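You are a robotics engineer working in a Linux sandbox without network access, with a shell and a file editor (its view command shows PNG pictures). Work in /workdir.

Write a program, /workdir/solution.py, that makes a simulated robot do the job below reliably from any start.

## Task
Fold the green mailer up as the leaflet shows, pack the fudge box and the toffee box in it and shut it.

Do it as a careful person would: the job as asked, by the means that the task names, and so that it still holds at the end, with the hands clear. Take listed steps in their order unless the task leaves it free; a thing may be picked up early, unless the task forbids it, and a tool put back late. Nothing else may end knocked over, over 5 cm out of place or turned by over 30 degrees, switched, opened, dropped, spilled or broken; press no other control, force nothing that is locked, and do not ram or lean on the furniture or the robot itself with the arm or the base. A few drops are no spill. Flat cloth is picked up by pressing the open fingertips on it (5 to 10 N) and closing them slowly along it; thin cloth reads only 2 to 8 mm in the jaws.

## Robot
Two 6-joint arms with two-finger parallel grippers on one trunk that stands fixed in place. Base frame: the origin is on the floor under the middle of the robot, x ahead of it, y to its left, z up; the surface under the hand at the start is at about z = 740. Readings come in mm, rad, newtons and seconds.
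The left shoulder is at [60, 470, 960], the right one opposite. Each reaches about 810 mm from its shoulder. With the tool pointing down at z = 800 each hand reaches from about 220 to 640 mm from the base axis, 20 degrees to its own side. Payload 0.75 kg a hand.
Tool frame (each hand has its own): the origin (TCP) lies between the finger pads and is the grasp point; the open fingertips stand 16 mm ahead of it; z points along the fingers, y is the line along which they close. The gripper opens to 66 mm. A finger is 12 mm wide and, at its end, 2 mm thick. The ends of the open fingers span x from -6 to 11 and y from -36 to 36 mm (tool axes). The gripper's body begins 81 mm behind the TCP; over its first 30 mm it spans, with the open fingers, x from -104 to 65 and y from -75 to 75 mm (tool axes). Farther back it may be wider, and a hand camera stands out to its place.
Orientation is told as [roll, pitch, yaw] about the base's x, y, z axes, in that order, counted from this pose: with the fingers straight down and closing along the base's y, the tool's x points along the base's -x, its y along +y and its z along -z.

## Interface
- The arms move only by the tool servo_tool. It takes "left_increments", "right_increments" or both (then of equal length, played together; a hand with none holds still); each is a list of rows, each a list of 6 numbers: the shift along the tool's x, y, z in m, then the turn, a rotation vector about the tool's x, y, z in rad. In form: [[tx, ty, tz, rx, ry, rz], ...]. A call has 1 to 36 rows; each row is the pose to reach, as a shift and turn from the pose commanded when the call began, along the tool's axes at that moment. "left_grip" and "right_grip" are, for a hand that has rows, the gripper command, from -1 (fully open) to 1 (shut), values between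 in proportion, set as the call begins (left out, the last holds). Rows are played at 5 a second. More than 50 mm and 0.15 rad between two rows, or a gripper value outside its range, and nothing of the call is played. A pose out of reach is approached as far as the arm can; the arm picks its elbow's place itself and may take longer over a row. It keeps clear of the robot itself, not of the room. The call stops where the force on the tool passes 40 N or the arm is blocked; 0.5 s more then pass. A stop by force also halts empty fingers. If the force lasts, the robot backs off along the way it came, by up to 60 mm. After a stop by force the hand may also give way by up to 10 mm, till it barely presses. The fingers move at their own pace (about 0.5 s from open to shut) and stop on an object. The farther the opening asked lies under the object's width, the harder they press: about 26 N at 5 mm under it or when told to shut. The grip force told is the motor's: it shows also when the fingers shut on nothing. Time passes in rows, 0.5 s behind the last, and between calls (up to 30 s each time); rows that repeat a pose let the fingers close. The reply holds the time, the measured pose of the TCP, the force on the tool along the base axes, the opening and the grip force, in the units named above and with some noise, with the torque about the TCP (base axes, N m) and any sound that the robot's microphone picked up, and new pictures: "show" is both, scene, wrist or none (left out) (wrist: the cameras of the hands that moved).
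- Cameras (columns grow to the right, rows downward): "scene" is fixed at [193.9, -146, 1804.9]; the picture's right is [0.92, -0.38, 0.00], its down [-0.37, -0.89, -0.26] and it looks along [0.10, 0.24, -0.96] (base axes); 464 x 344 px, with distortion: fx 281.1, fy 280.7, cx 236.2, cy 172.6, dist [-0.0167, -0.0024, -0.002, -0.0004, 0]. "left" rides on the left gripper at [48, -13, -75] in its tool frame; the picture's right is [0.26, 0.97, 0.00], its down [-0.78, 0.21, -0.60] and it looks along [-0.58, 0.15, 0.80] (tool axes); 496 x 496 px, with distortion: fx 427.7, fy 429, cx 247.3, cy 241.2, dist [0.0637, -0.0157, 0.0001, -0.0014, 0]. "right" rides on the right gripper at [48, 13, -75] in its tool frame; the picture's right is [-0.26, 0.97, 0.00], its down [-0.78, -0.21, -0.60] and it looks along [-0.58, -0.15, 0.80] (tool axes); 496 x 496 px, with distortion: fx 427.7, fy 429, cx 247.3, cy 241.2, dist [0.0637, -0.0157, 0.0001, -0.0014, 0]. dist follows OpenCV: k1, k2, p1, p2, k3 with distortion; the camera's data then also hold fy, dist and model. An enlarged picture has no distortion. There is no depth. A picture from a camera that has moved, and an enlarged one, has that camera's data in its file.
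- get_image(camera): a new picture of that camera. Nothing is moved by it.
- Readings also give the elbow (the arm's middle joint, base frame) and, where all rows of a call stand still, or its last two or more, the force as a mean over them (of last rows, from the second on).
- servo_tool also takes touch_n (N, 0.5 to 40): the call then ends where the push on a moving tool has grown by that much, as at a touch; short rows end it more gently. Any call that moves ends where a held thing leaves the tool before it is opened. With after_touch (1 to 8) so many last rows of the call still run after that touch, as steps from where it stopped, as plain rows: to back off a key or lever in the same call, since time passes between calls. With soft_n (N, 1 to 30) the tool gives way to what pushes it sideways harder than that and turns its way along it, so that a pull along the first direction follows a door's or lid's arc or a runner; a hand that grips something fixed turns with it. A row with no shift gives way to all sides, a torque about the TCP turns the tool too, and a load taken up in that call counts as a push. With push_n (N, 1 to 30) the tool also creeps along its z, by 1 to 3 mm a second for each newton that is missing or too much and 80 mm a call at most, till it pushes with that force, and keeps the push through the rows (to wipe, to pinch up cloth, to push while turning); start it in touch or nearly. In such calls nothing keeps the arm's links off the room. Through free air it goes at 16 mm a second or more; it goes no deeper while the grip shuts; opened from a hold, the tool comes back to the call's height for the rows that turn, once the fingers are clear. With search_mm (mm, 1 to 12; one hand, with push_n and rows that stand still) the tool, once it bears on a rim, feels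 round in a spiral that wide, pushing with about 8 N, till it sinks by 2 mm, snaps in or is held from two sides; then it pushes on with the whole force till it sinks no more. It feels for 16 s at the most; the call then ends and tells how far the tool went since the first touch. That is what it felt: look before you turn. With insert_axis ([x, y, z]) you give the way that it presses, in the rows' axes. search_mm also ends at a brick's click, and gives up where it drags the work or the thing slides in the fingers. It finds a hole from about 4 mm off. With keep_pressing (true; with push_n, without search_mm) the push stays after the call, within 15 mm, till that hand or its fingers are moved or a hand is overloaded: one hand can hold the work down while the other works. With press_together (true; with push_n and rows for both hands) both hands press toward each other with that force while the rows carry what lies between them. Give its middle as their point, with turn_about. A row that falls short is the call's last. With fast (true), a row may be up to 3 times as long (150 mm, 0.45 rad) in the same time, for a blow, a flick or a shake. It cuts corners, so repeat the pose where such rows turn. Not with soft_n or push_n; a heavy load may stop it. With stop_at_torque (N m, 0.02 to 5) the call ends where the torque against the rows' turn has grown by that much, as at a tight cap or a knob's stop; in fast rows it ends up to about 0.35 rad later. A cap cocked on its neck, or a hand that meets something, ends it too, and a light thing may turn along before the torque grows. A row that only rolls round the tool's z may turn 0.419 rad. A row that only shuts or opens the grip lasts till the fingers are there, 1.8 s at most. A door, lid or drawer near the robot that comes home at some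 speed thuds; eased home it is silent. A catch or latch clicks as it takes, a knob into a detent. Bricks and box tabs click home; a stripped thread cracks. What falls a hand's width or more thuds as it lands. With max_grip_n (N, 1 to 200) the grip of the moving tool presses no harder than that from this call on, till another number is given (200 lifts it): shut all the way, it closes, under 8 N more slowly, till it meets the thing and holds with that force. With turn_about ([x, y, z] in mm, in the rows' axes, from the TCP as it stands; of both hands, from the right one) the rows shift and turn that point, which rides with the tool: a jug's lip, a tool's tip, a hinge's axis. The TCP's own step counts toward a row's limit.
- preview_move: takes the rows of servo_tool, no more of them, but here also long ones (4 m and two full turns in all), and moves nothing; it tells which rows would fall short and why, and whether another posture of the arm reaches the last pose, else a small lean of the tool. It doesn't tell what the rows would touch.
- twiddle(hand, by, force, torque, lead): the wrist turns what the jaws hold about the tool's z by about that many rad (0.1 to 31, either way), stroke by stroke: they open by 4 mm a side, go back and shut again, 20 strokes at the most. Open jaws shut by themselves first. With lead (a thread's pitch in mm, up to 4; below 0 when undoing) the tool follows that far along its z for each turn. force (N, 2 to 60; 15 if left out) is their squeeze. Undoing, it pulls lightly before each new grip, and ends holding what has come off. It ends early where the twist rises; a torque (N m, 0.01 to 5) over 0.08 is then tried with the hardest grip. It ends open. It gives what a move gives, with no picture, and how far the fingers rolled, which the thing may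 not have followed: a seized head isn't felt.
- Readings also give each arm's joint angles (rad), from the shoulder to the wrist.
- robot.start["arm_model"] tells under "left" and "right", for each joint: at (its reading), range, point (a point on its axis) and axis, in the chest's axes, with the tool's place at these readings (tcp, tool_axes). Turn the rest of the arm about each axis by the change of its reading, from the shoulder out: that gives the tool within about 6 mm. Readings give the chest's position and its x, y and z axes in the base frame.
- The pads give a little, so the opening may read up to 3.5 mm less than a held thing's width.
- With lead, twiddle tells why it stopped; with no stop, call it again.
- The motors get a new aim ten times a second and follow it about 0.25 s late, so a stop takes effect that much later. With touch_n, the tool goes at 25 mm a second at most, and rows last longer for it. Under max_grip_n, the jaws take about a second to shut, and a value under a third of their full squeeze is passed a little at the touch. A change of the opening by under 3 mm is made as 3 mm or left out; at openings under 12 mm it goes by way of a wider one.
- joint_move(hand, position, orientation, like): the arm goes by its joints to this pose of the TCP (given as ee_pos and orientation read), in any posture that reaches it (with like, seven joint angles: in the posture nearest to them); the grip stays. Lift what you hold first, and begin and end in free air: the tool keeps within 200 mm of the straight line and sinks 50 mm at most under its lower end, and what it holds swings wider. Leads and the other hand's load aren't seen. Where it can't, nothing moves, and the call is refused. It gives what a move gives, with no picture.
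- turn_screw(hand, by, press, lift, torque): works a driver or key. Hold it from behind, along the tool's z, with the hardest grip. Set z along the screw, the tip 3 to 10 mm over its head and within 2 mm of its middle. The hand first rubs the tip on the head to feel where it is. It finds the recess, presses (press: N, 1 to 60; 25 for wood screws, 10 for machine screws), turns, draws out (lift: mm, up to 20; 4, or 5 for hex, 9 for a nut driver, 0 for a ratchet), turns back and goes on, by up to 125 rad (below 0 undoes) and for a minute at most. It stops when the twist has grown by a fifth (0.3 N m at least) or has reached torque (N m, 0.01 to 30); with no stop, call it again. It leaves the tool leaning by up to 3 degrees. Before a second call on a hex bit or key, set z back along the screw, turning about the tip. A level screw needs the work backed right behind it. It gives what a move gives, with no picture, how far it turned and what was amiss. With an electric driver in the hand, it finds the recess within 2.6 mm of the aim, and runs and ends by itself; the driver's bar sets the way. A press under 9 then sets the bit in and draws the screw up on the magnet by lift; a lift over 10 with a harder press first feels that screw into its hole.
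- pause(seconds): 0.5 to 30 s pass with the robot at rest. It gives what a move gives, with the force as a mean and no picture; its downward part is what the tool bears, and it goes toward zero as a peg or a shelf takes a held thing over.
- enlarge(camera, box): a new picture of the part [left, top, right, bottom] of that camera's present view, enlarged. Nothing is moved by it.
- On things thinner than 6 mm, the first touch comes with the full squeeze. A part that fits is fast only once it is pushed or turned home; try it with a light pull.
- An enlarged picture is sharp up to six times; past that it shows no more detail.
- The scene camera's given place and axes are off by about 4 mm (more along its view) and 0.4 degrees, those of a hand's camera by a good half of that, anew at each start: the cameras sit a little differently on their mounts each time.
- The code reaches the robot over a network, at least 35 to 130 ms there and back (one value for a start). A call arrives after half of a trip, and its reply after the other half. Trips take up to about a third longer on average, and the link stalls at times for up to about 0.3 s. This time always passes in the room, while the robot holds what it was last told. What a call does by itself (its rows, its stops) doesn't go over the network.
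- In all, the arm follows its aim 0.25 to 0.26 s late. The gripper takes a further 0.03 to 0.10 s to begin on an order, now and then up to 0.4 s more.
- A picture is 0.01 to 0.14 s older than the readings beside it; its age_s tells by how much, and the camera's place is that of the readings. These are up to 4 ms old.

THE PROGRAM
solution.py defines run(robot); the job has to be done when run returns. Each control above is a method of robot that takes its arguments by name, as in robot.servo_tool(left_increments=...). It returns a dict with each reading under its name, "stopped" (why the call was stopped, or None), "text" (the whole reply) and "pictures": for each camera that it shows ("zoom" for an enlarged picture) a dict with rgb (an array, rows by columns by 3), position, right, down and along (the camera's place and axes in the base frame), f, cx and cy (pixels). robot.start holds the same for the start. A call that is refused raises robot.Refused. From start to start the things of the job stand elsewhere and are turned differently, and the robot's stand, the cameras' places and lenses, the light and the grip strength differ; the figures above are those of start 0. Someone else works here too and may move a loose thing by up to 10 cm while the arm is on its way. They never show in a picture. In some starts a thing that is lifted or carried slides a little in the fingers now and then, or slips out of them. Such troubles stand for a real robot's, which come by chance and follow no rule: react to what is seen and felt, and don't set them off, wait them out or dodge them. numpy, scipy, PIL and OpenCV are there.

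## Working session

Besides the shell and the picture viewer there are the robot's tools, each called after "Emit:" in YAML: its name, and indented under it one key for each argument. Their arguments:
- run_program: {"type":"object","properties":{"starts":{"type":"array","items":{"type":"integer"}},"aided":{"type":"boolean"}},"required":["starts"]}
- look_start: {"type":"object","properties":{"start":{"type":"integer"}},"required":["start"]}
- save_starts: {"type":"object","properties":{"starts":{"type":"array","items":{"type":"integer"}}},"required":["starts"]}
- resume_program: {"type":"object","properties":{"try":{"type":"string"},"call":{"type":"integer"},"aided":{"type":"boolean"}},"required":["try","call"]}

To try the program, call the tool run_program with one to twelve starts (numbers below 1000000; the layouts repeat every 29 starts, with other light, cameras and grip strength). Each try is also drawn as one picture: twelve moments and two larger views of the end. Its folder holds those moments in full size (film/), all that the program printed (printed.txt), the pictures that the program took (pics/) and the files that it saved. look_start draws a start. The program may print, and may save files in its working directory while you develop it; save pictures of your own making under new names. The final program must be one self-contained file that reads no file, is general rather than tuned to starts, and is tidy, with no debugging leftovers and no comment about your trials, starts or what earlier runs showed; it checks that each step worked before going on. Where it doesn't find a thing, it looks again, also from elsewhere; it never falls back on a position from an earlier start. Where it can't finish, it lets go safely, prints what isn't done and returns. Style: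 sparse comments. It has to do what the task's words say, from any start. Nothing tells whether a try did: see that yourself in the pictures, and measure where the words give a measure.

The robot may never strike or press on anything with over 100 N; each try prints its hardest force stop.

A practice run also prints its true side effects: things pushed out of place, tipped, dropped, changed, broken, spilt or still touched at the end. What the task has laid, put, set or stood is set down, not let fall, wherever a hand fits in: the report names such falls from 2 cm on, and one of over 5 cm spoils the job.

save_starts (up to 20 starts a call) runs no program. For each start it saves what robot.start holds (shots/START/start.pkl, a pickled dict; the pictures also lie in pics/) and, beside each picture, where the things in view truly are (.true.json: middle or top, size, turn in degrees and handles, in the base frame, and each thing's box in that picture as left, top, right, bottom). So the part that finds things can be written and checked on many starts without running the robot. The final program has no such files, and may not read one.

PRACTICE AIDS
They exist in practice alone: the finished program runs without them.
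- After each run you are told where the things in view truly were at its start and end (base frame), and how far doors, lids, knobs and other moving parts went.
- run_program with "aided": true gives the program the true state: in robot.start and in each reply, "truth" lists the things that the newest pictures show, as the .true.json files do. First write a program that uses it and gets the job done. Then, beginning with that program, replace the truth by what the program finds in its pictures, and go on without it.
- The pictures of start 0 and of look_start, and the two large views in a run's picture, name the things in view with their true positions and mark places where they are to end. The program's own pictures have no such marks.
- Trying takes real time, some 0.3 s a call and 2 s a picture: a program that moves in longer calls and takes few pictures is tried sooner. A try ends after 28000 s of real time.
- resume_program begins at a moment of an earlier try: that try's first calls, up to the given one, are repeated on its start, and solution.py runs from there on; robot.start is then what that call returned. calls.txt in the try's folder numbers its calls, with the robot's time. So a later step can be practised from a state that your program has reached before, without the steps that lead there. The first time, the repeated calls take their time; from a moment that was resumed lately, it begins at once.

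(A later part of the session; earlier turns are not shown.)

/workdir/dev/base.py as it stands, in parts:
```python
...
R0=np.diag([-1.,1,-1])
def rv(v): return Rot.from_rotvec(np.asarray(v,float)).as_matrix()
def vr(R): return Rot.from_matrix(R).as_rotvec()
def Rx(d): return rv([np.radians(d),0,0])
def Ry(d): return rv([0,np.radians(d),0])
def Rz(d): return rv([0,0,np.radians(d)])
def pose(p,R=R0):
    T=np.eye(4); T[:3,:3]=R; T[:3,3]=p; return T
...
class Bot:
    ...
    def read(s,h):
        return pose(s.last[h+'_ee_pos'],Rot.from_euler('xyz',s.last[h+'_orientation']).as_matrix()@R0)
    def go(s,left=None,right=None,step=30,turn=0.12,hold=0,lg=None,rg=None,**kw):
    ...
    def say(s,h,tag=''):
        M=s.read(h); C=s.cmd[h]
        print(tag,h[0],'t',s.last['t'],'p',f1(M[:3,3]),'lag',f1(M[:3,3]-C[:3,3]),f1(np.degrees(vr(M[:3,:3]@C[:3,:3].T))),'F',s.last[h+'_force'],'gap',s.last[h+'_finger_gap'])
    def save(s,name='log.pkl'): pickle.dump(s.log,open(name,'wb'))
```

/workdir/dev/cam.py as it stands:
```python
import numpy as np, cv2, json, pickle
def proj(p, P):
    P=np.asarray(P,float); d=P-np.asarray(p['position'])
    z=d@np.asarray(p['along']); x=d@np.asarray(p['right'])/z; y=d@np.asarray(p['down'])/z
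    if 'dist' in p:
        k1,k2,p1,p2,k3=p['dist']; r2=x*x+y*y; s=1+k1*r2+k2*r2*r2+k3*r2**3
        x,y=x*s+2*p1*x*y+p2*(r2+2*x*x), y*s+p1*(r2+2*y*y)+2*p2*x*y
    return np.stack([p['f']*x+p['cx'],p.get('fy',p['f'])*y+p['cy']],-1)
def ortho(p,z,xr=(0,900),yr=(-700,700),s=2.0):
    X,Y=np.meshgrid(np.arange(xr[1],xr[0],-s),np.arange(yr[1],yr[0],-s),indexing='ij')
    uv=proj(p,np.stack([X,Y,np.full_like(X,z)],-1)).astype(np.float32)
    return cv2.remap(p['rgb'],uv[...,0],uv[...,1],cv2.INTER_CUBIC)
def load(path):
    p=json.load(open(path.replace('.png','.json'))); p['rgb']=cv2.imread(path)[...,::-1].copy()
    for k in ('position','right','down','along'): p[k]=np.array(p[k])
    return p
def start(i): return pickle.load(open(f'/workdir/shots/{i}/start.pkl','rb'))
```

```bash
cd /workdir; ls runs; cat runs/*start11/printed.txt; head -20 runs/*start11/calls.txt | cut -c1-200
```

```text
003_start8
004_start11
t: 2.6
left_ee_pos: [379.3, 448.2, 976.9]
left_orientation: [0.0, 0.026, -0.002]
left_force: [9.7, -0.6, 1.6]
left_ft_torque: [0.05, 0.19, 0.0]
left_finger_gap: 65.9
left_gripper_force: 0.0
left_joint angles: [0.068, -0.07, 0.0, 1.936, 0.002, 1.304, 0.065]
left_elbow: [98.1, 467.0, 1263.0]
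right_ee_pos: [380.0, -448.4, 985.3]
right_orientation: [0.009, 0.009, 0.002]
right_force: [3.5, -0.2, 3.5]
right_ft_torque: [-0.04, 0.26, 0.02]
right_finger_gap: 65.9
right_gripper_force: 0.0
right_joint angles: [0.061, -0.089, 0.0, 1.925, 0.01, 1.312, 0.056]
right_elbow: [93.1, -468.2, 1264.0]
left joints allow a turn about the tool's z of: [2.967, -2.967]
right joints allow a turn about the tool's z of: [2.967, -2.967]
chest position: [0.1, 0.1, 959.9]
chest axes: [[1.0, 0.0, 0.0], [0.0, 1.0, 0.0], [0.0, 0.0, 1.0]]
dict_keys(['stopped', 'text', 't', 'left_ee_pos', 'left_orientation', 'left_force', 'left_ft_torque', 'left_finger_gap', 'left_gripper_force', 'left_joint angles', 'left_elbow', 'right_ee_pos', 'right_orientation', 'right_force', 'right_ft_torque', 'right_finger_gap', 'right_gripper_force', 'right_joint angles', 'right_elbow', "left joints allow a turn about the tool's z of", "right joints allow a turn about the tool's z of", 'chest position', 'chest axes', 'truth', 'pictures'])
dict_keys(['stopped', 'text', '2.10 times; it has an f, cx and cy of its own', 'truth', 'pictures'])
 l t 6.4 p [326.5, 53.7, 932.3] lag [-3.5, 3.7, 2.3] [0.6, -0.0, -0.3] F [-10.2, 11.5, -2.3] gap 65.9
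 l t 8.1 p [328.0, 51.9, 884.8] lag [-2.0, 1.9, -15.2] [2.0, 1.4, -0.4] F [10.3, -10.2, -0.9] gap 65.9
 l t 11.3 p [328.7, 102.2, 850.6] lag [-1.3, 2.2, -9.4] [1.2, 1.4, -0.3] F [7.4, -5.3, -4.0] gap 65.9
 l t 13.3 p [328.8, 102.8, 861.7] lag [-1.2, 2.8, 1.7] [0.6, 0.2, 0.0] F [-5.7, 8.9, -0.5] gap 65.9
 l t 16.7 p [328.7, 102.1, 861.0] lag [-1.3, 2.1, 1.0] [0.7, 0.2, 0.4] F [-5.7, 8.3, 0.6] gap 65.9
 l t 18.1 p [356.1, 64.5, 802.2] lag [-3.9, 4.5, 2.2] [1.1, 0.5, 0.2] F [-6.4, 9.4, 2.6] gap 65.9
 l t 20.4 p [359.1, 62.6, 801.1] lag [-0.9, 2.6, 1.1] [0.7, 0.3, 0.2] F [-5.6, 8.1, 1.7] gap 65.9
 l t 22.6 p [359.7, 61.8, 800.6] lag [-0.3, 1.8, 0.6] [0.5, 0.1, 0.4] F [0.0, -0.8, 1.4] gap 65.9
 l t 26.0 p [355.9, 63.0, 786.1] lag [-4.1, 3.0, -13.9] [1.5, 1.4, -0.5] F [6.7, -7.4, -4.6] gap 65.9
 l t 28.3 p [330.1, 49.7, 930.8] lag [0.1, -0.3, 0.8] [0.5, 0.3, 0.1] F [-10.8, 13.0, -3.1] gap 65.9
 l t 30.9 p [380.1, 445.2, 977.2] lag [0.1, -4.8, -2.8] [-0.2, 1.8, 0.0] F [8.3, -0.1, 2.1] gap 65.9
 r t 33.9 p [330.8, -50.0, 934.1] lag [0.8, 0.0, 4.1] [-0.1, -0.1, 0.0] F [-10.7, -13.9, -3.1] gap 65.9
 r t 35.5 p [329.0, -52.2, 886.8] lag [-1.0, -2.2, -13.2] [-1.6, 1.6, 0.1] F [10.4, 10.7, -1.6] gap 65.9
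 r t 38.8 p [327.9, -101.4, 852.9] lag [-2.1, -1.4, -7.1] [-1.0, 1.3, 0.6] F [7.5, 5.8, -5.0] gap 65.9
 r t 40.8 p [328.4, -102.4, 863.9] lag [-1.6, -2.4, 3.9] [0.1, 0.1, 0.2] F [-6.4, -7.6, 0.1] gap 65.9
 r t 44.2 p [328.9, -100.8, 864.1] lag [-1.1, -0.8, 4.1] [0.2, 0.2, -0.1] F [-3.0, -2.9, 0.8] gap 65.9
 r t 45.6 p [356.7, -64.5, 801.8] lag [-3.3, -4.5, 1.8] [-0.4, 0.5, 0.0] F [-6.8, -9.5, 2.0] gap 65.9
 r t 47.8 p [358.0, -62.2, 802.7] lag [-2.0, -2.2, 2.7] [-0.3, 0.1, -0.4] F [-6.0, -8.4, 1.1] gap 65.9
 r t 50.1 p [358.4, -61.7, 803.8] lag [-1.6, -1.7, 3.8] [-0.3, 0.2, 0.0] F [-4.2, -4.6, 2.1] gap 65.9
 r t 53.5 p [354.9, -62.7, 788.0] lag [-5.1, -2.7, -12.0] [-1.6, 1.4, 0.7] F [8.4, 7.0, -6.1] gap 65.9
 r t 55.7 p [328.6, -51.3, 934.1] lag [-1.4, -1.3, 4.1] [0.1, 0.1, -0.0] F [-10.7, -13.6, -3.5] gap 65.9
 r t 58.4 p [378.5, -446.6, 980.9] lag [-1.5, 3.4, 0.9] [0.6, 1.9, 0.2] F [10.1, 0.4, 2.7] gap 65.9
1 2.6 s servo_tool
2 2.7 s enlarge
3 2.8 s enlarge
4 3.0 s enlarge
5 3.1 s enlarge
6 3.2 s enlarge
7 3.3 s enlarge
8 3.4 s enlarge
9 6.4 s servo_tool
10 8.1 s servo_tool
11 11.3 s servo_tool
12 13.3 s servo_tool
13 16.7 s servo_tool
14 18.1 s servo_tool
15 20.4 s servo_tool
16 22.6 s servo_tool
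17 26.0 s servo_tool
18 28.3 s servo_tool
19 30.9 s servo_tool
20 33.9 s servo_tool
```

```bash
cd /workdir; python3 - <<'E'
import sys; sys.path.insert(0,'/workdir/dev')
from cam import *
import glob
fs=sorted(glob.glob('runs/004_start11/pics/*zoom.png'))
a=np.radians(-4); c=np.array([289,27.])
s=0.4
U,V=np.meshgrid(np.arange(350,-160,-s),np.arange(275,-275,-s),indexing='ij')
P=np.stack([c[0]+U*np.cos(a)-V*np.sin(a),c[1]+U*np.sin(a)+V*np.cos(a),np.full_like(U,742)],-1)
out=None
for f in [fs[-1]]+fs[:-1]:
    p=load(f); uv=proj(p,P).astype(np.float32)
    im=cv2.remap(p['rgb'],uv[...,0],uv[...,1],cv2.INTER_CUBIC)
    m=(uv[...,0]>3)&(uv[...,0]<460)&(uv[...,1]>3)&(uv[...,1]<344)
    if out is None: out=im
    out[m]=im[m]
np.save('dev/ortho11.npy',out)
out=np.clip(out*1.3,0,255).astype(np.uint8)
for u in range(-150,351,50): cv2.putText(out,str(u),(0,int((350-u)/s)),0,.5,(255,255,0),1); cv2.line(out,(0,int((350-u)/s)),(40,int((350-u)/s)),(255,255,0))
for v in range(-250,251,50): cv2.putText(out,str(v),(int((275-v)/s),15),0,.5,(255,255,0),1); cv2.line(out,(int((275-v)/s),0),(int((275-v)/s),30),(255,255,0))
cv2.imwrite('pics/z.png',out[...,::-1])
fs=sorted(glob.glob('runs/004_start11/pics/*_left.png'))[1:]
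ims=[cv2.resize(cv2.imread(f),(372,372)) for f in fs]
cv2.imwrite('pics/w.png',np.vstack([np.hstack(ims[:5]),np.hstack(ims[5:10])]))
E
```

```text
(no output)
```

View /workdir/pics/z.png

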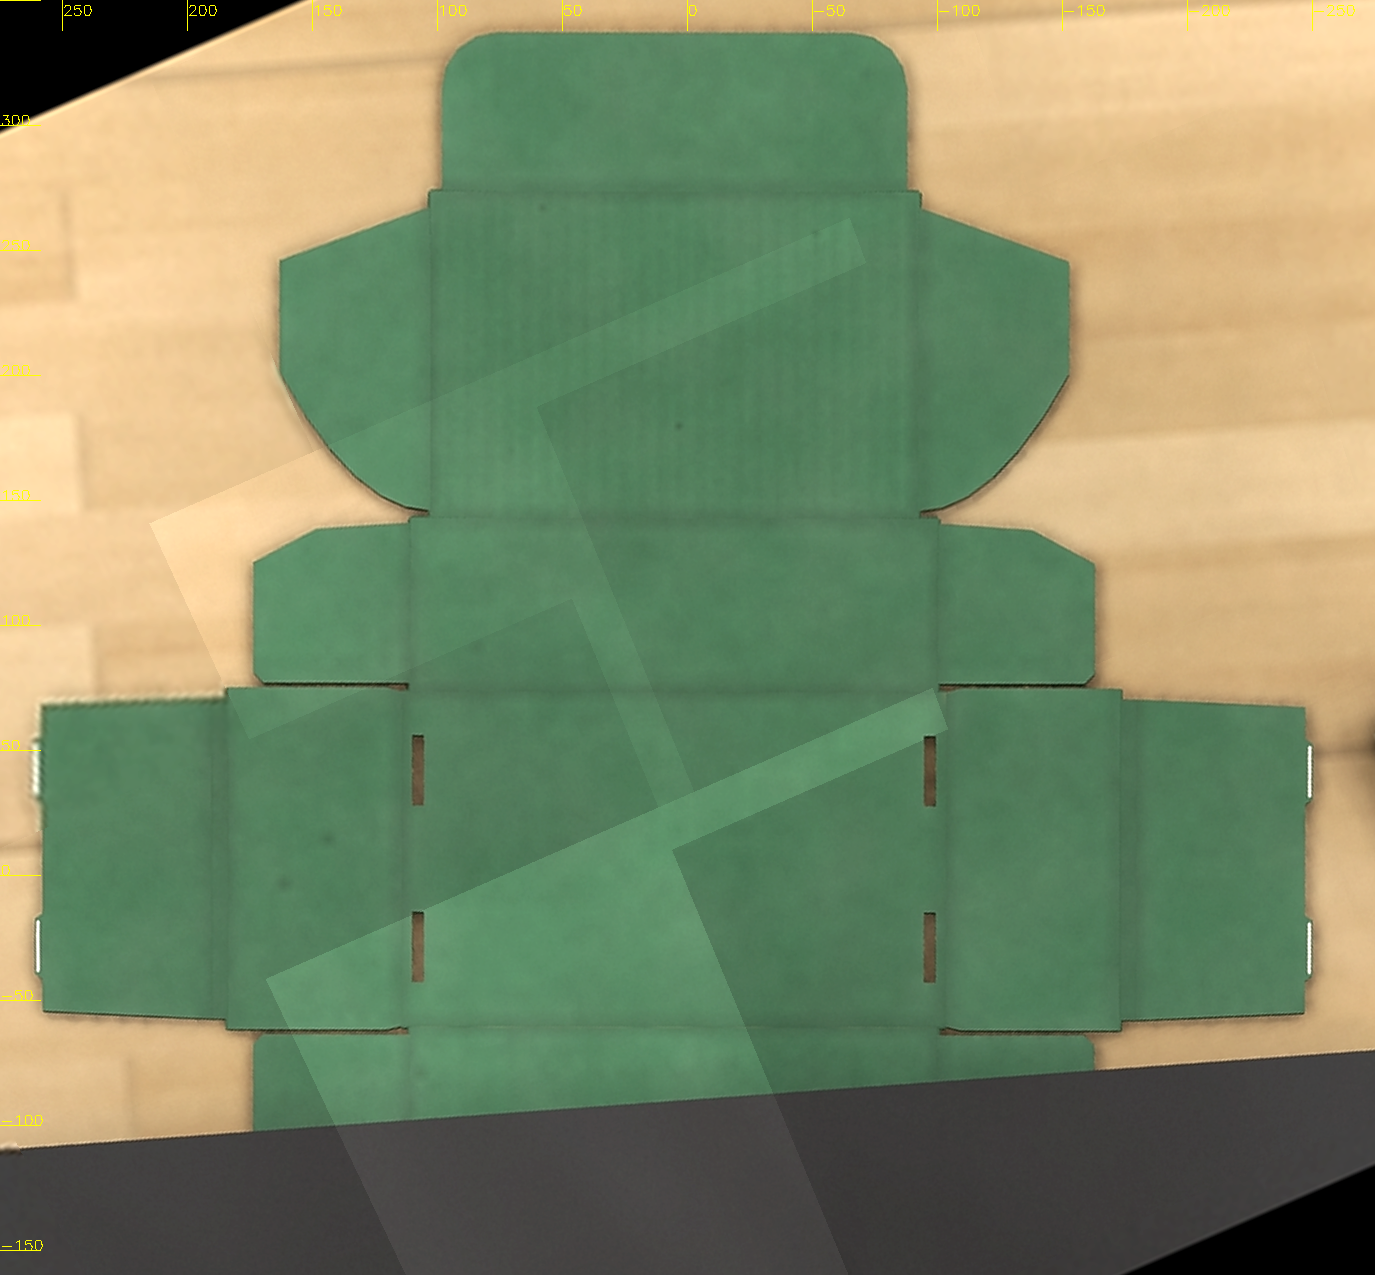

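View /workdir/pics/w.png

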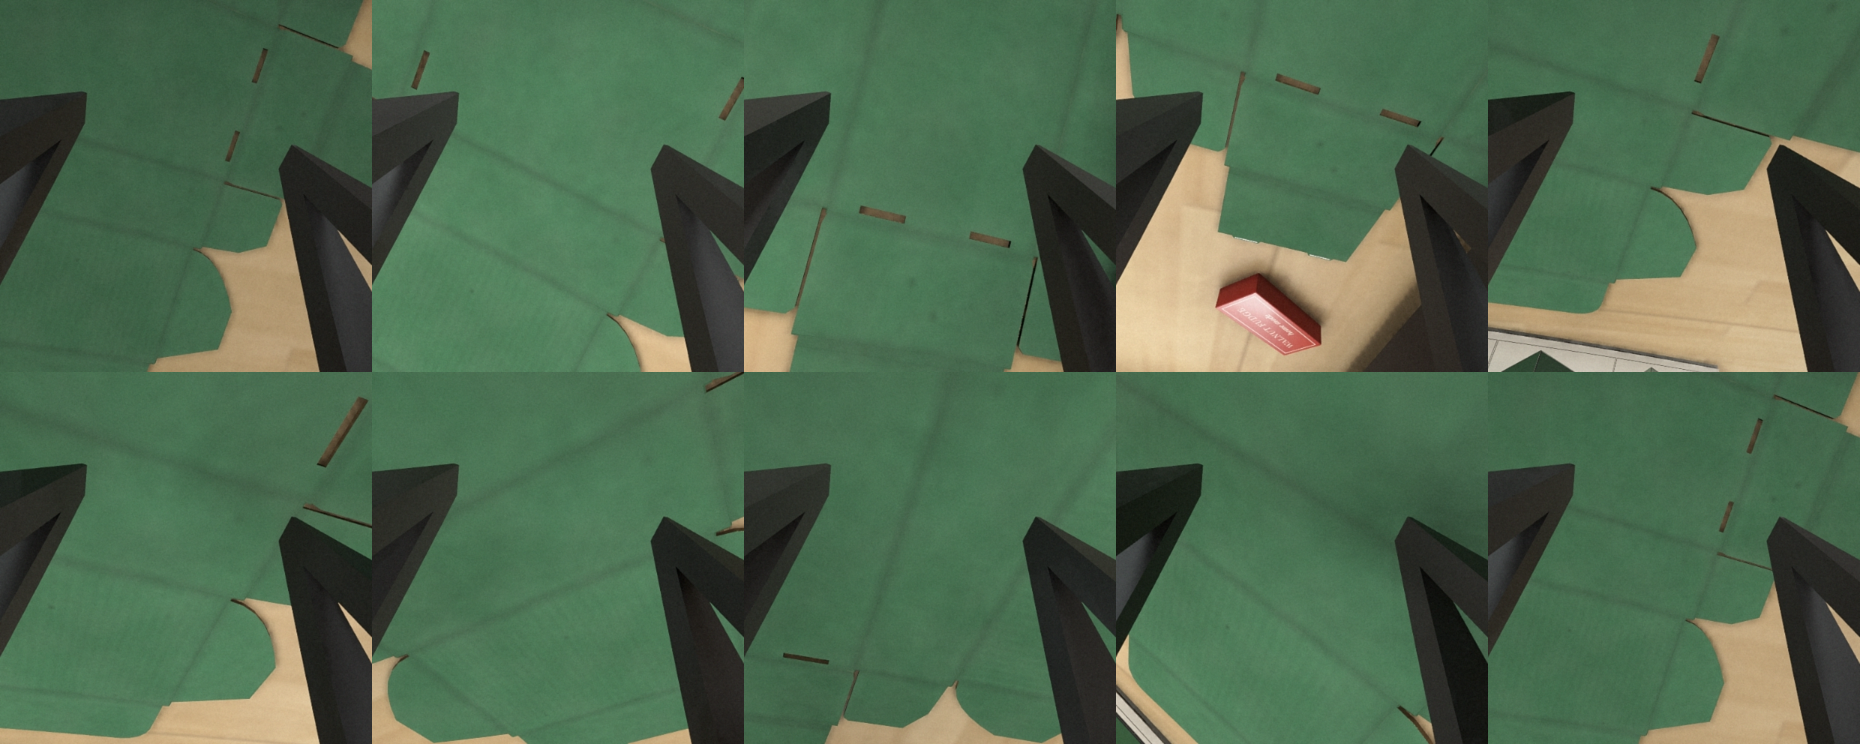

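```bash
cd /workdir; cat > dev/kin.py <<'E'
SH={'left':np.array([60.,470,960]),'right':np.array([60.,-470,960])}
L1,L2,L3,BEND=305.9,300.0,199.7,0.196
def _r(ax,a):
    c,s=np.cos(a),np.sin(a)
    return np.array([[c,0,s],[0,1,0],[-s,0,c]]) if ax=='y' else np.array([[c,-s,0],[s,c,0],[0,0,1]])
def fk(h,q,full=False):
    sg=-1 if h=='left' else 1
    A=_r('z',sg*q[0]); e=SH[h]+A@_r('y',q[1]+BEND)@[0,0,L1]
    F=A@_r('y',q[1]+q[2]); w=e+F@[0,0,L2]
    R=F@_r('z',sg*q[3])@_r('y',q[4])@_r('z',sg*q[5])
    T=pose(w+R[:,2]*L3,R)
    return (T,e,w) if full else T
def ik(h,T,flip=False):
    sg=-1 if h=='left' else 1
    w=T[:3,3]-T[:3,2]*L3-SH[h]; d=np.linalg.norm(w)
    a=np.arctan2(w[1],w[0]); b=np.arccos(np.clip((d*d-L1*L1-L2*L2)/(2*L1*L2),-1,1))
    t=np.arctan2(np.hypot(w[0],w[1]),w[2])-np.arctan2(L2*np.sin(b),L1+L2*np.cos(b))
    W=(_r('z',a)@_r('y',t+b)).T@T[:3,:3]; f=-1 if flip else 1
    return np.array([sg*a,t-BEND,b+BEND,sg*np.arctan2(f*W[1,2],f*W[0,2]),f*np.arccos(np.clip(W[2,2],-1,1)),sg*np.arctan2(f*W[2,1],-f*W[2,0])])
def jq(r,h): return np.delete(np.array(r[h+'_joint angles']),2)
E
cat > dev/flat.py <<'E'
HALF=[(327.3,0),(327.3,72),(325.8,79.7),(321.4,86.1),(315,90.5),(307.3,92),(265.1,92),(265.1,97.5),(257.9,97.5),(236.9,156.4),(192.5,156.4),(177.8,147),(163.6,136.4),(153,126.7),(144.5,116.6),(139.4,106.7),(137.4,97.5),(135,97.5),(135,105.3),(133,105.3),(130.6,142),(117.2,166.9),(73.2,166.9),(69.6,163.4),(69.6,105.3),(67.3,105.3),(67.8,112),(67.8,177.6),(63.7,177.6),(60.7,250.5),(-60.7,250.5),(-63.7,177.6),(-67.8,177.6),(-67.8,112),(-67.3,105.3),(-69.6,105.3),(-69.6,163.4),(-73.2,166.9),(-117.2,166.9),(-130.6,142),(-133,105.3),(-135.3,105.3),(-135.3,11),(-127.5,7.8),(-124.3,0)]
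def blank_sdf(k=2):
    m=np.zeros((700*k,700*k),np.uint8)
    def fill(P,c): cv2.fillPoly(m,[np.round(((np.array(P)+[250,350])[:,::-1]*k)*16).astype(np.int32)],c,shift=4)
    fill(HALF+[(u,-v) for u,v in HALF[::-1]],1)
    for a in (1,-1):
        for b in (1,-1): fill([(21.4*a,99.4*b),(48.4*a,99.4*b),(48.4*a,103.6*b),(21.4*a,103.6*b)],0)
    d=cv2.distanceTransform(1-m,cv2.DIST_L2,0)-cv2.distanceTransform(m,cv2.DIST_L2,0)
    return (d-0.5*np.sign(d)+0.5)/k
def rays(p,uv):
    uv=np.asarray(uv,float).reshape(-1,2)
    K=np.array([[p['f'],0,p['cx']],[0,p.get('fy',p['f']),p['cy']],[0,0,1]])
    xy=cv2.undistortPoints(uv[:,None],K,np.asarray(p.get('dist',np.zeros(5)),float))[:,0]
    return np.c_[xy,np.ones(len(xy))]
def camT(p):
    U,_,V=np.linalg.svd(np.stack([p['right'],p['down'],p['along']],1)); return pose(p['position'],U@V)
E
cat > dev/a1.py <<'E'
exec(open('dev/base.py').read()); exec(open('dev/kin.py').read()); exec(open('dev/flat.py').read())
from scipy.ndimage import map_coordinates
from scipy.optimize import least_squares
import sys
np.set_printoptions(precision=1,suppress=True,linewidth=200)
D=blank_sdf()
def fit(p,M):
    im=cv2.GaussianBlur(p['rgb'],(0,0),0.8).astype(float); s=im.sum(2)+20
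    g=(im[...,1]-im[...,0])/s; G=(g>0.04).astype(np.uint8)
    wood=((im[...,0]-im[...,2])/s>0.05)&(g<0)
    e=(G>0)&(cv2.erode(G,np.ones((3,3)))==0)&(cv2.dilate(wood.astype(np.uint8),np.ones((5,5)))>0)
    y,x=np.nonzero(e); r=rays(p,np.c_[x,y]); C=np.linalg.inv(M)@camT(p)
    def res(z,sc):
        R=rv(z[3:]/200)@C[:3,:3]; o=C[:3,3]+z[:3]; d=r@R.T; P=o+d*((1.2-o[2])/d[:,2])[:,None]
        f=map_coordinates(D,[(P[:,0]+250)*2,(P[:,1]+350)*2],order=1,mode='nearest')+0.3
        return np.r_[np.sign(f)*np.sqrt(np.log1p((f/sc)**2))*sc,z*0.02*sc]
    z=np.zeros(6)
    for sc in (15,6,2,1): o=least_squares(res,z,args=(sc,),diff_step=None); z=o.x
    return M@pose(C[:3,3]+z[:3],rv(z[3:]/200)@C[:3,:3]),np.median(np.abs(o.fun)),len(x)
if __name__=='__main__':
  log=pickle.load(open(sys.argv[1]+'/log.pkl','rb'))
  for r,cmd in log:
    for h in ('left','right'):
        if h in r['pictures']:
            m=[t for t in r['truth']['things'] if t['name']=='green mailer'] if isinstance(r['truth'],dict) else [t for t in r['truth'] if t['name']=='green mailer']
            M=pose(m[0]['centre'],Rz(m[0]['yaw']+90))
            p=r['pictures'][h]; C,e,n=fit(p,M)
            Tr=pose(r[h+'_ee_pos'],Rot.from_euler('xyz',r[h+'_orientation']).as_matrix()@R0)
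            Tt=C@np.linalg.inv(camT(p))@Tr; q=jq(r,h)
            print(h[0],'dp',Tt[:3,3]-Tr[:3,3],'dr',np.degrees(vr(Tt[:3,:3]@Tr[:3,:3].T)),'e %.2f'%e,n,'dq',np.degrees(ik(h,Tt)-q),'lag',np.degrees(q-ik(h,cmd[h])),'fk',(fk(h,q)-Tr)[:3,3],'q',np.degrees(q).round())
E
python3 dev/a1.py runs/004_start11
```

```text
l dp [1.5 2.7 0.8] dr [ 1.3 -0.8  0.3] e 0.39 1305 dq [ 0.2 -0.  -0.3 -1.4  0.6  0.9] lag [ 0.2 -1.1  1.5 -0.2  0.  -0.1] fk [-0.4 -0.3  0.3] q [ 50.  43.  52.  19. 101.  51.]
l dp [ 0.6  2.3 -2.9] dr [ 1.6 -0.2 -0.3] e 0.31 682 dq [ 0.3  0.6 -0.8 -1.6  0.9  1. ] lag [ 0.1  2.  -0.6 -0.6  0.8  0.5] fk [ 0.3 -0.   0.4] q [45. 36. 77. 32. 75. 40.]
l dp [-0.5  0.3  0. ] dr [-0.   0.1 -1.1] e 0.19 1111 dq [-0.2  0.2 -0.3 -0.7  0.9 -0.3] lag [-0.2  1.3 -0.6 -1.2  0.9  1.1] fk [ 0.2 -0.5  0.7] q [ 42.  20. 116.  63.  33.  81.]
l dp [6.7 1.  0.5] dr [ 0.6 -0.3 -0.1] e 0.42 1288 dq [-0.5  0.7 -1.4 -0.7  1.1 -0.2] lag [ 0.  -0.2  0.1 -0.2  0.7  0. ] fk [-0.3 -0.3 -0.4] q [ 54.  27.  90.  -0.  63. 144.]
l dp [0.8 2.  0.8] dr [ 0.7 -0.7 -0.2] e 0.48 1511 dq [ 0.3 -0.2  0.2 -1.2  0.1  0.7] lag [ 0.  -0.1 -0.1 -0.2  0.9  0.5] fk [0.  0.1 0.4] q [54. 28. 90. -0. 63. 54.]
l dp [-0.2  0.1  1. ] dr [ 1.2 -0.8 -0. ] e 0.32 1333 dq [ 0.5  0.1 -0.6 -1.6  0.8  1.2] lag [ 0.2 -0.5  0.6 -0.2  1.3  0.5] fk [-0.6  0.1 -0.4] q [54. 41. 77. -0. 63. 54.]
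l dp [-0.7  2.6  0.2] dr [ 1.7 -1.  -0.1] e 0.46 850 dq [ 0.6 -0.  -0.  -1.9  0.8  1.4] lag [-0.  -0.1 -0.  -0.3  0.9  0.3] fk [ 0.1  0.1 -0.3] q [54. 42. 77. -0. 62.  9.]
l dp [ 1.1  6.7 -0.8] dr [ 1.3 -1.1 -0.4] e 0.35 720 dq [ 0.1 -0.4  1.1 -1.9 -0.1  0.7] lag [-0.  -0.1 -0.  -0.2  0.5  0.4] fk [-0.1 -0.2  0.2] q [ 54.  42.  77.  -0.  62. -36.]
l dp [-1.9 -0.2 -0.8] dr [ 0.   0.7 -0.2] e 0.91 457 dq [ 0.   0.2 -0.1  0.2  0.5  0. ] lag [ 0.   1.7 -0.5 -1.4  0.8  1.1] fk [ 0.1 -0.   0.1] q [ 45.  35. 103.  54.  30.  -1.]
l dp [1.3 2.4 0.6] dr [ 1.4 -0.9  0.3] e 0.38 1234 dq [ 0.3  0.  -0.4 -1.4  0.7  1. ] lag [-0.1  0.5 -1.   0.1  0.9  0.4] fk [ 0.5  0.2 -0.1] q [ 50.  44.  50.  19. 102.  51.]
r dp [2.6 3.4 0.1] dr [ 1.4 -1.1  5.4] e 0.32 1052 dq [ 0.6  1.3 -2.6 -1.2  1.1 -4.8] lag [-0.1  0.1 -1.1 -0.2  1.   0.2] fk [ 0.6 -0.2  0.4] q [ 50.  44.  50.  19. 102.  51.]
r dp [ 2.   3.2 -1.3] dr [ 0.9 -2.1  5.7] e 0.28 800 dq [ 0.6  1.3 -2.7 -1.7  1.6 -4.3] lag [-0.1  2.  -0.6 -0.2  1.   0.3] fk [-0.4 -0.4 -0.6] q [45. 36. 77. 33. 75. 39.]
r dp [ 3.1 -0.7  0.2] dr [-0.1 -1.1  5.3] e 0.32 1134 dq [-1.2  1.2 -2.3 -2.9  3.6 -2.9] lag [-0.1  1.1 -0.4 -1.5  1.   1.2] fk [-0.5 -0.2 -0.1] q [ 42.  19. 116.  62.  33.  81.]
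r dp [4.5 0.9 0.4] dr [-0.1  0.1  6.2] e 0.46 1287 dq [-0.4  0.6 -1.2  0.   0.7 -6.6] lag [-0.1 -0.8  0.7  0.2  0.2 -0.4] fk [-0.2 -0.2 -0.5] q [ 54.  27.  91.   0.  63. 144.]
r dp [1.3 3.  2.7] dr [-0.1 -1.2  6.5] e 0.44 1468 dq [ 0.5 -0.2 -0.4 -1.  -0.3 -5.6] lag [-0.1 -0.5  0.1  0.3  0.5 -0.1] fk [-0.1 -0.5 -0.6] q [54. 27. 90.  0. 63. 54.]
r dp [-0.1  4.5  1.9] dr [-0.5 -1.3  6.5] e 0.26 1406 dq [ 0.9  0.1 -0.7 -1.6 -0.  -4.9] lag [-0.1 -0.7  1.1  0.3  0.5 -0.2] fk [-0.2 -0.5 -0.4] q [54. 41. 78.  0. 62. 54.]
r dp [-0.1  4.   0.8] dr [-0.4 -1.3  6.7] e 0.41 1053 dq [ 0.8  0.1 -0.4 -1.5 -0.4 -5.1] lag [-0.  -0.6  0.6  0.   0.5  0.4] fk [ 0.1 -0.5  0. ] q [54. 41. 77.  0. 62.  9.]
r dp [-0.3 -0.1 -0. ] dr [ 0.  -0.   0.9] e 1.83 1135 dq [-0.  -0.2  0.3 -0.1 -0.4 -0.8] lag [ 0.1 -0.5  0.2  0.   0.9 -0. ] fk [-0.7  0.1 -0.2] q [ 54.  41.  77.   0.  62. -36.]
r dp [2.4 1.8 1.8] dr [ 0.  -2.3  0.2] e 1.27 1113 dq [ 0.6 -0.5  0.5 -0.1 -2.1 -0.9] lag [ 0.1  1.4 -0.5 -1.8  0.8  1.5] fk [0.7 0.3 0.3] q [ 45.  34. 103.  54.  30.  -0.]
r dp [2.9 3.1 0.6] dr [ 1.5 -1.   5.4] e 0.32 1053 dq [ 0.5  1.3 -2.8 -1.2  1.3 -4.8] lag [-0.1 -0.7  0.5  0.2  0.2  0. ] fk [-0.   0.   0.2] q [ 50.  43.  51.  19. 102.  51.]
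```

```bash
cd /workdir
cat > dev/e2.py <<'E'
def run(robot):
    b=Bot(robot)
    for h in b.cmd: b.cmd[h][:3,:3]=R0
    rng=np.random.default_rng(0)
    for base,R in (([340,140,900],R0),([330,140,830],Rx(-40)@R0),([380,330,880],Rx(-10)@R0)):
        p=np.array(base,float); w=np.zeros(3)
        for i in range(36):
            if i:
                s=rng.choice([2,5,10,25]); p=p+rng.normal(size=3)*s*.6-(p-base)*.15; w=w*.85+rng.normal(size=3)*s*.003
            T=pose(p,rv(w)@R); S=np.diag([1,-1,1,1.])
            b.go(T,S@T@S,hold=2 if i==0 else 0)
            if i%9==4:
                b.last=robot.pause(seconds=3); b.log.append((b.last,dict(b.cmd)))
    b.save()
    look=pose([400,-120,1000],Rx(75)@Rz(90)@Ry(20)@R0)
    b.go(pose([400,150,1000]),look,show='wrist')
    for a in (0,45,90):
        b.go(pose([400,20,1000],Rz(a)@R0),lg=-1,hold=2); robot.get_image(camera='right')
    for a in (90,45,0):
        b.go(pose([400,20,1000],Rz(a)@R0),lg=1,hold=2); robot.get_image(camera='right')
    robot.get_image(camera='left')
    b.say('left')
E
cat dev/base.py dev/e2.py > solution.py
```

```text
(no output)
```

Emit:
run_program:
  starts: [11]

```text
start 11: the program ran to its end; ended at 160 s after 134 calls; force stops 0; side effects: none; picture: runs/005_start11/film.png
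truly, at the start (base frame, mm): green mailer middle [289.0, 27.0, 741.0], turned -94.0 degrees; fudge box middle [297.0, 384.0, 751.0], turned -43.0 degrees; green mailer inside top [293.0, 27.0, 743.0], turned -94.0 degrees; toffee box middle [280.0, -298.0, 750.0], turned 24.0 degrees; green mailer left inner wall middle [305.0, 245.0, 741.0], turned to 0.0 degrees (shut 90.0, open 0.0); green mailer left wall top middle [302.0, 207.0, 741.0], turned to 0.0 degrees (shut 90.0, open 0.0); green mailer left outer wall middle [299.0, 170.0, 741.0], turned to 0.0 degrees (shut 90.0, open 0.0); green mailer left back ear middle [398.0, 154.0, 741.0], turned to 0.0 degrees (shut 90.0, open 0.0); green mailer left front ear middle [199.0, 169.0, 741.0], turned to -0.0 degrees (shut 90.0, open 0.0); green mailer left lid wing middle [499.0, 135.0, 741.0], turned to 0.0 degrees (shut 90.0, open 0.0); green mailer right outer wall middle [278.0, -116.0, 741.0], turned to 0.0 degrees (shut 90.0, open 0.0); green mailer back wall middle [390.0, 20.0, 741.0], turned to -0.0 degrees (shut 90.0, open 0.0); green mailer right wall top middle [275.0, -153.0, 741.0], turned to 0.0 degrees (shut 90.0, open 0.0); green mailer right back ear middle [378.0, -115.0, 741.0], turned to 0.0 degrees (shut 90.0, open 0.0); green mailer right front ear middle [179.0, -100.0, 741.0], turned to -0.0 degrees (shut 90.0, open 0.0); green mailer front wall middle [188.0, 35.0, 741.0], turned to 0.0 degrees (shut 90.0, open 0.0)
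truly, at the end (base frame, mm): green mailer middle [289.0, 27.0, 741.0], turned -94.0 degrees; fudge box middle [297.0, 384.0, 751.0], turned -43.0 degrees; green mailer inside top [293.0, 27.0, 743.0], turned -94.0 degrees; toffee box middle [280.0, -298.0, 750.0], turned 24.0 degrees; green mailer back wall middle [390.0, 20.0, 741.0], turned to -0.0 degrees (shut 90.0, open 0.0); green mailer right back ear middle [378.0, -115.0, 741.0], turned to 0.0 degrees (shut 90.0, open 0.0); green mailer lid middle [489.0, 12.0, 741.0], turned to 0.0 degrees (shut 90.0, open 0.0); green mailer right lid wing middle [481.0, -111.0, 741.0], turned to 0.0 degrees (shut 90.0, open 0.0); green mailer left back ear middle [398.0, 154.0, 741.0], turned to 0.0 degrees (shut 90.0, open 0.0); green mailer left lid wing middle [499.0, 135.0, 741.0], turned to 0.0 degrees (shut 90.0, open 0.0); green mailer right outer wall middle [278.0, -116.0, 741.0], turned to 0.0 degrees (shut 90.0, open 0.0); green mailer right wall top middle [275.0, -153.0, 741.0], turned to 0.0 degrees (shut 90.0, open 0.0); green mailer right inner wall middle [273.0, -190.0, 741.0], turned to 0.0 degrees (shut 90.0, open 0.0); green mailer left outer wall middle [299.0, 170.0, 741.0], turned to 0.0 degrees (shut 90.0, open 0.0); green mailer tuck flap middle [584.0, 5.0, 741.0], turned to -0.0 degrees (shut 90.0, open 0.0); green mailer left wall top middle [302.0, 207.0, 741.0], turned to 0.0 degrees (shut 90.0, open 0.0)
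truly, parts that move: green mailer left inner wall turns from 90 (shut) to 0 (open) degrees: 0 at the start, 0 to 0 on the way, 0 at the end; green mailer left wall top turns from 90 (shut) to 0 (open) degrees: 0 at the start, 0 to 0 on the way, 0 at the end; green mailer left outer wall turns from 90 (shut) to 0 (open) degrees: 0 at the start, 0 to 0 on the way, 0 at the end; green mailer left back ear turns from 90 (shut) to 0 (open) degrees: 0 at the start, 0 to 0 on the way, 0 at the end; green mailer left front ear turns from 90 (shut) to 0 (open) degrees: -0 at the start, -0 to -0 on the way, -0 at the end; green mailer left lid wing turns from 90 (shut) to 0 (open) degrees: 0 at the start, 0 to 0 on the way, 0 at the end; green mailer right outer wall turns from 90 (shut) to 0 (open) degrees: 0 at the start, 0 to 0 on the way, 0 at the end; green mailer back wall turns from 90 (shut) to 0 (open) degrees: -0 at the start, -0 to -0 on the way, -0 at the end
 l t 159.5 p [400.2, 31.1, 986.8] lag [0.2, 11.1, -13.2] [1.5, 0.8, 0.4] F [5.4, -6.3, 1.7] gap 0.0
```

```bash
cd /workdir; cat > dev/a2.py <<'E'
exec(open('dev/base.py').read()); exec(open('dev/kin.py').read())
import glob
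log=pickle.load(open('runs/005_start11/log.pkl','rb'))
img=np.full((1000,1800,3),255,np.uint8)
for hi,h in enumerate(('left','right')):
    Q=np.degrees([jq(r,h) for r,c in log]); C=np.degrees([ik(h,c[h]) for r,c in log])
    for j in range(6):
        x0,y0=j*300+150,hi*250+125
        cv2.line(img,(x0-140,y0),(x0+140,y0),(0,0,0)); cv2.line(img,(x0,y0-120),(x0,y0+120),(0,0,0))
        for t in (-2,-1,1,2): cv2.line(img,(x0-140,y0-50*t),(x0+140,y0-50*t),(220,220,220))
        for k in range(1,len(Q)):
            col=[(255,0,0),(0,160,0),(0,0,255)][k//40]
            same=np.allclose(C[k],C[k-1])
            cv2.circle(img,(int(x0+np.clip((Q[k,j]-Q[k-1,j])*40,-140,140)),int(y0-(Q[k,j]-C[k,j])*50)),5 if same else 2,col,1 if same else -1)
    if hi==0:
        for j,y0 in ((1,620),(2,870)):
            for k in range(1,len(Q)):
                m=C[k//40*40:k//40*40+40,j].mean()
                for A,col in ((Q,(0,0,255)),(C,(255,0,0))): cv2.line(img,(k*15-15,int(y0-(A[k-1,j]-m)*12)),(k*15,int(y0-(A[k,j]-m)*12)),col)
cv2.imwrite('pics/z.png',img)
fs=sorted(glob.glob('runs/005_start11/pics/*_right.png'))[2:]+sorted(glob.glob('runs/005_start11/pics/*_left.png'))[-1:]
ims=[cv2.imread(f) for f in fs]; ims=[np.clip(255*(i/255)**.6,0,255).astype(np.uint8) for i in ims]+[ims[0]*0]
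cv2.imwrite('pics/w.png',np.vstack([np.hstack(ims[:4]),np.hstack(ims[4:8])]))
E
python3 dev/a2.py
```

```text
(no output)
```

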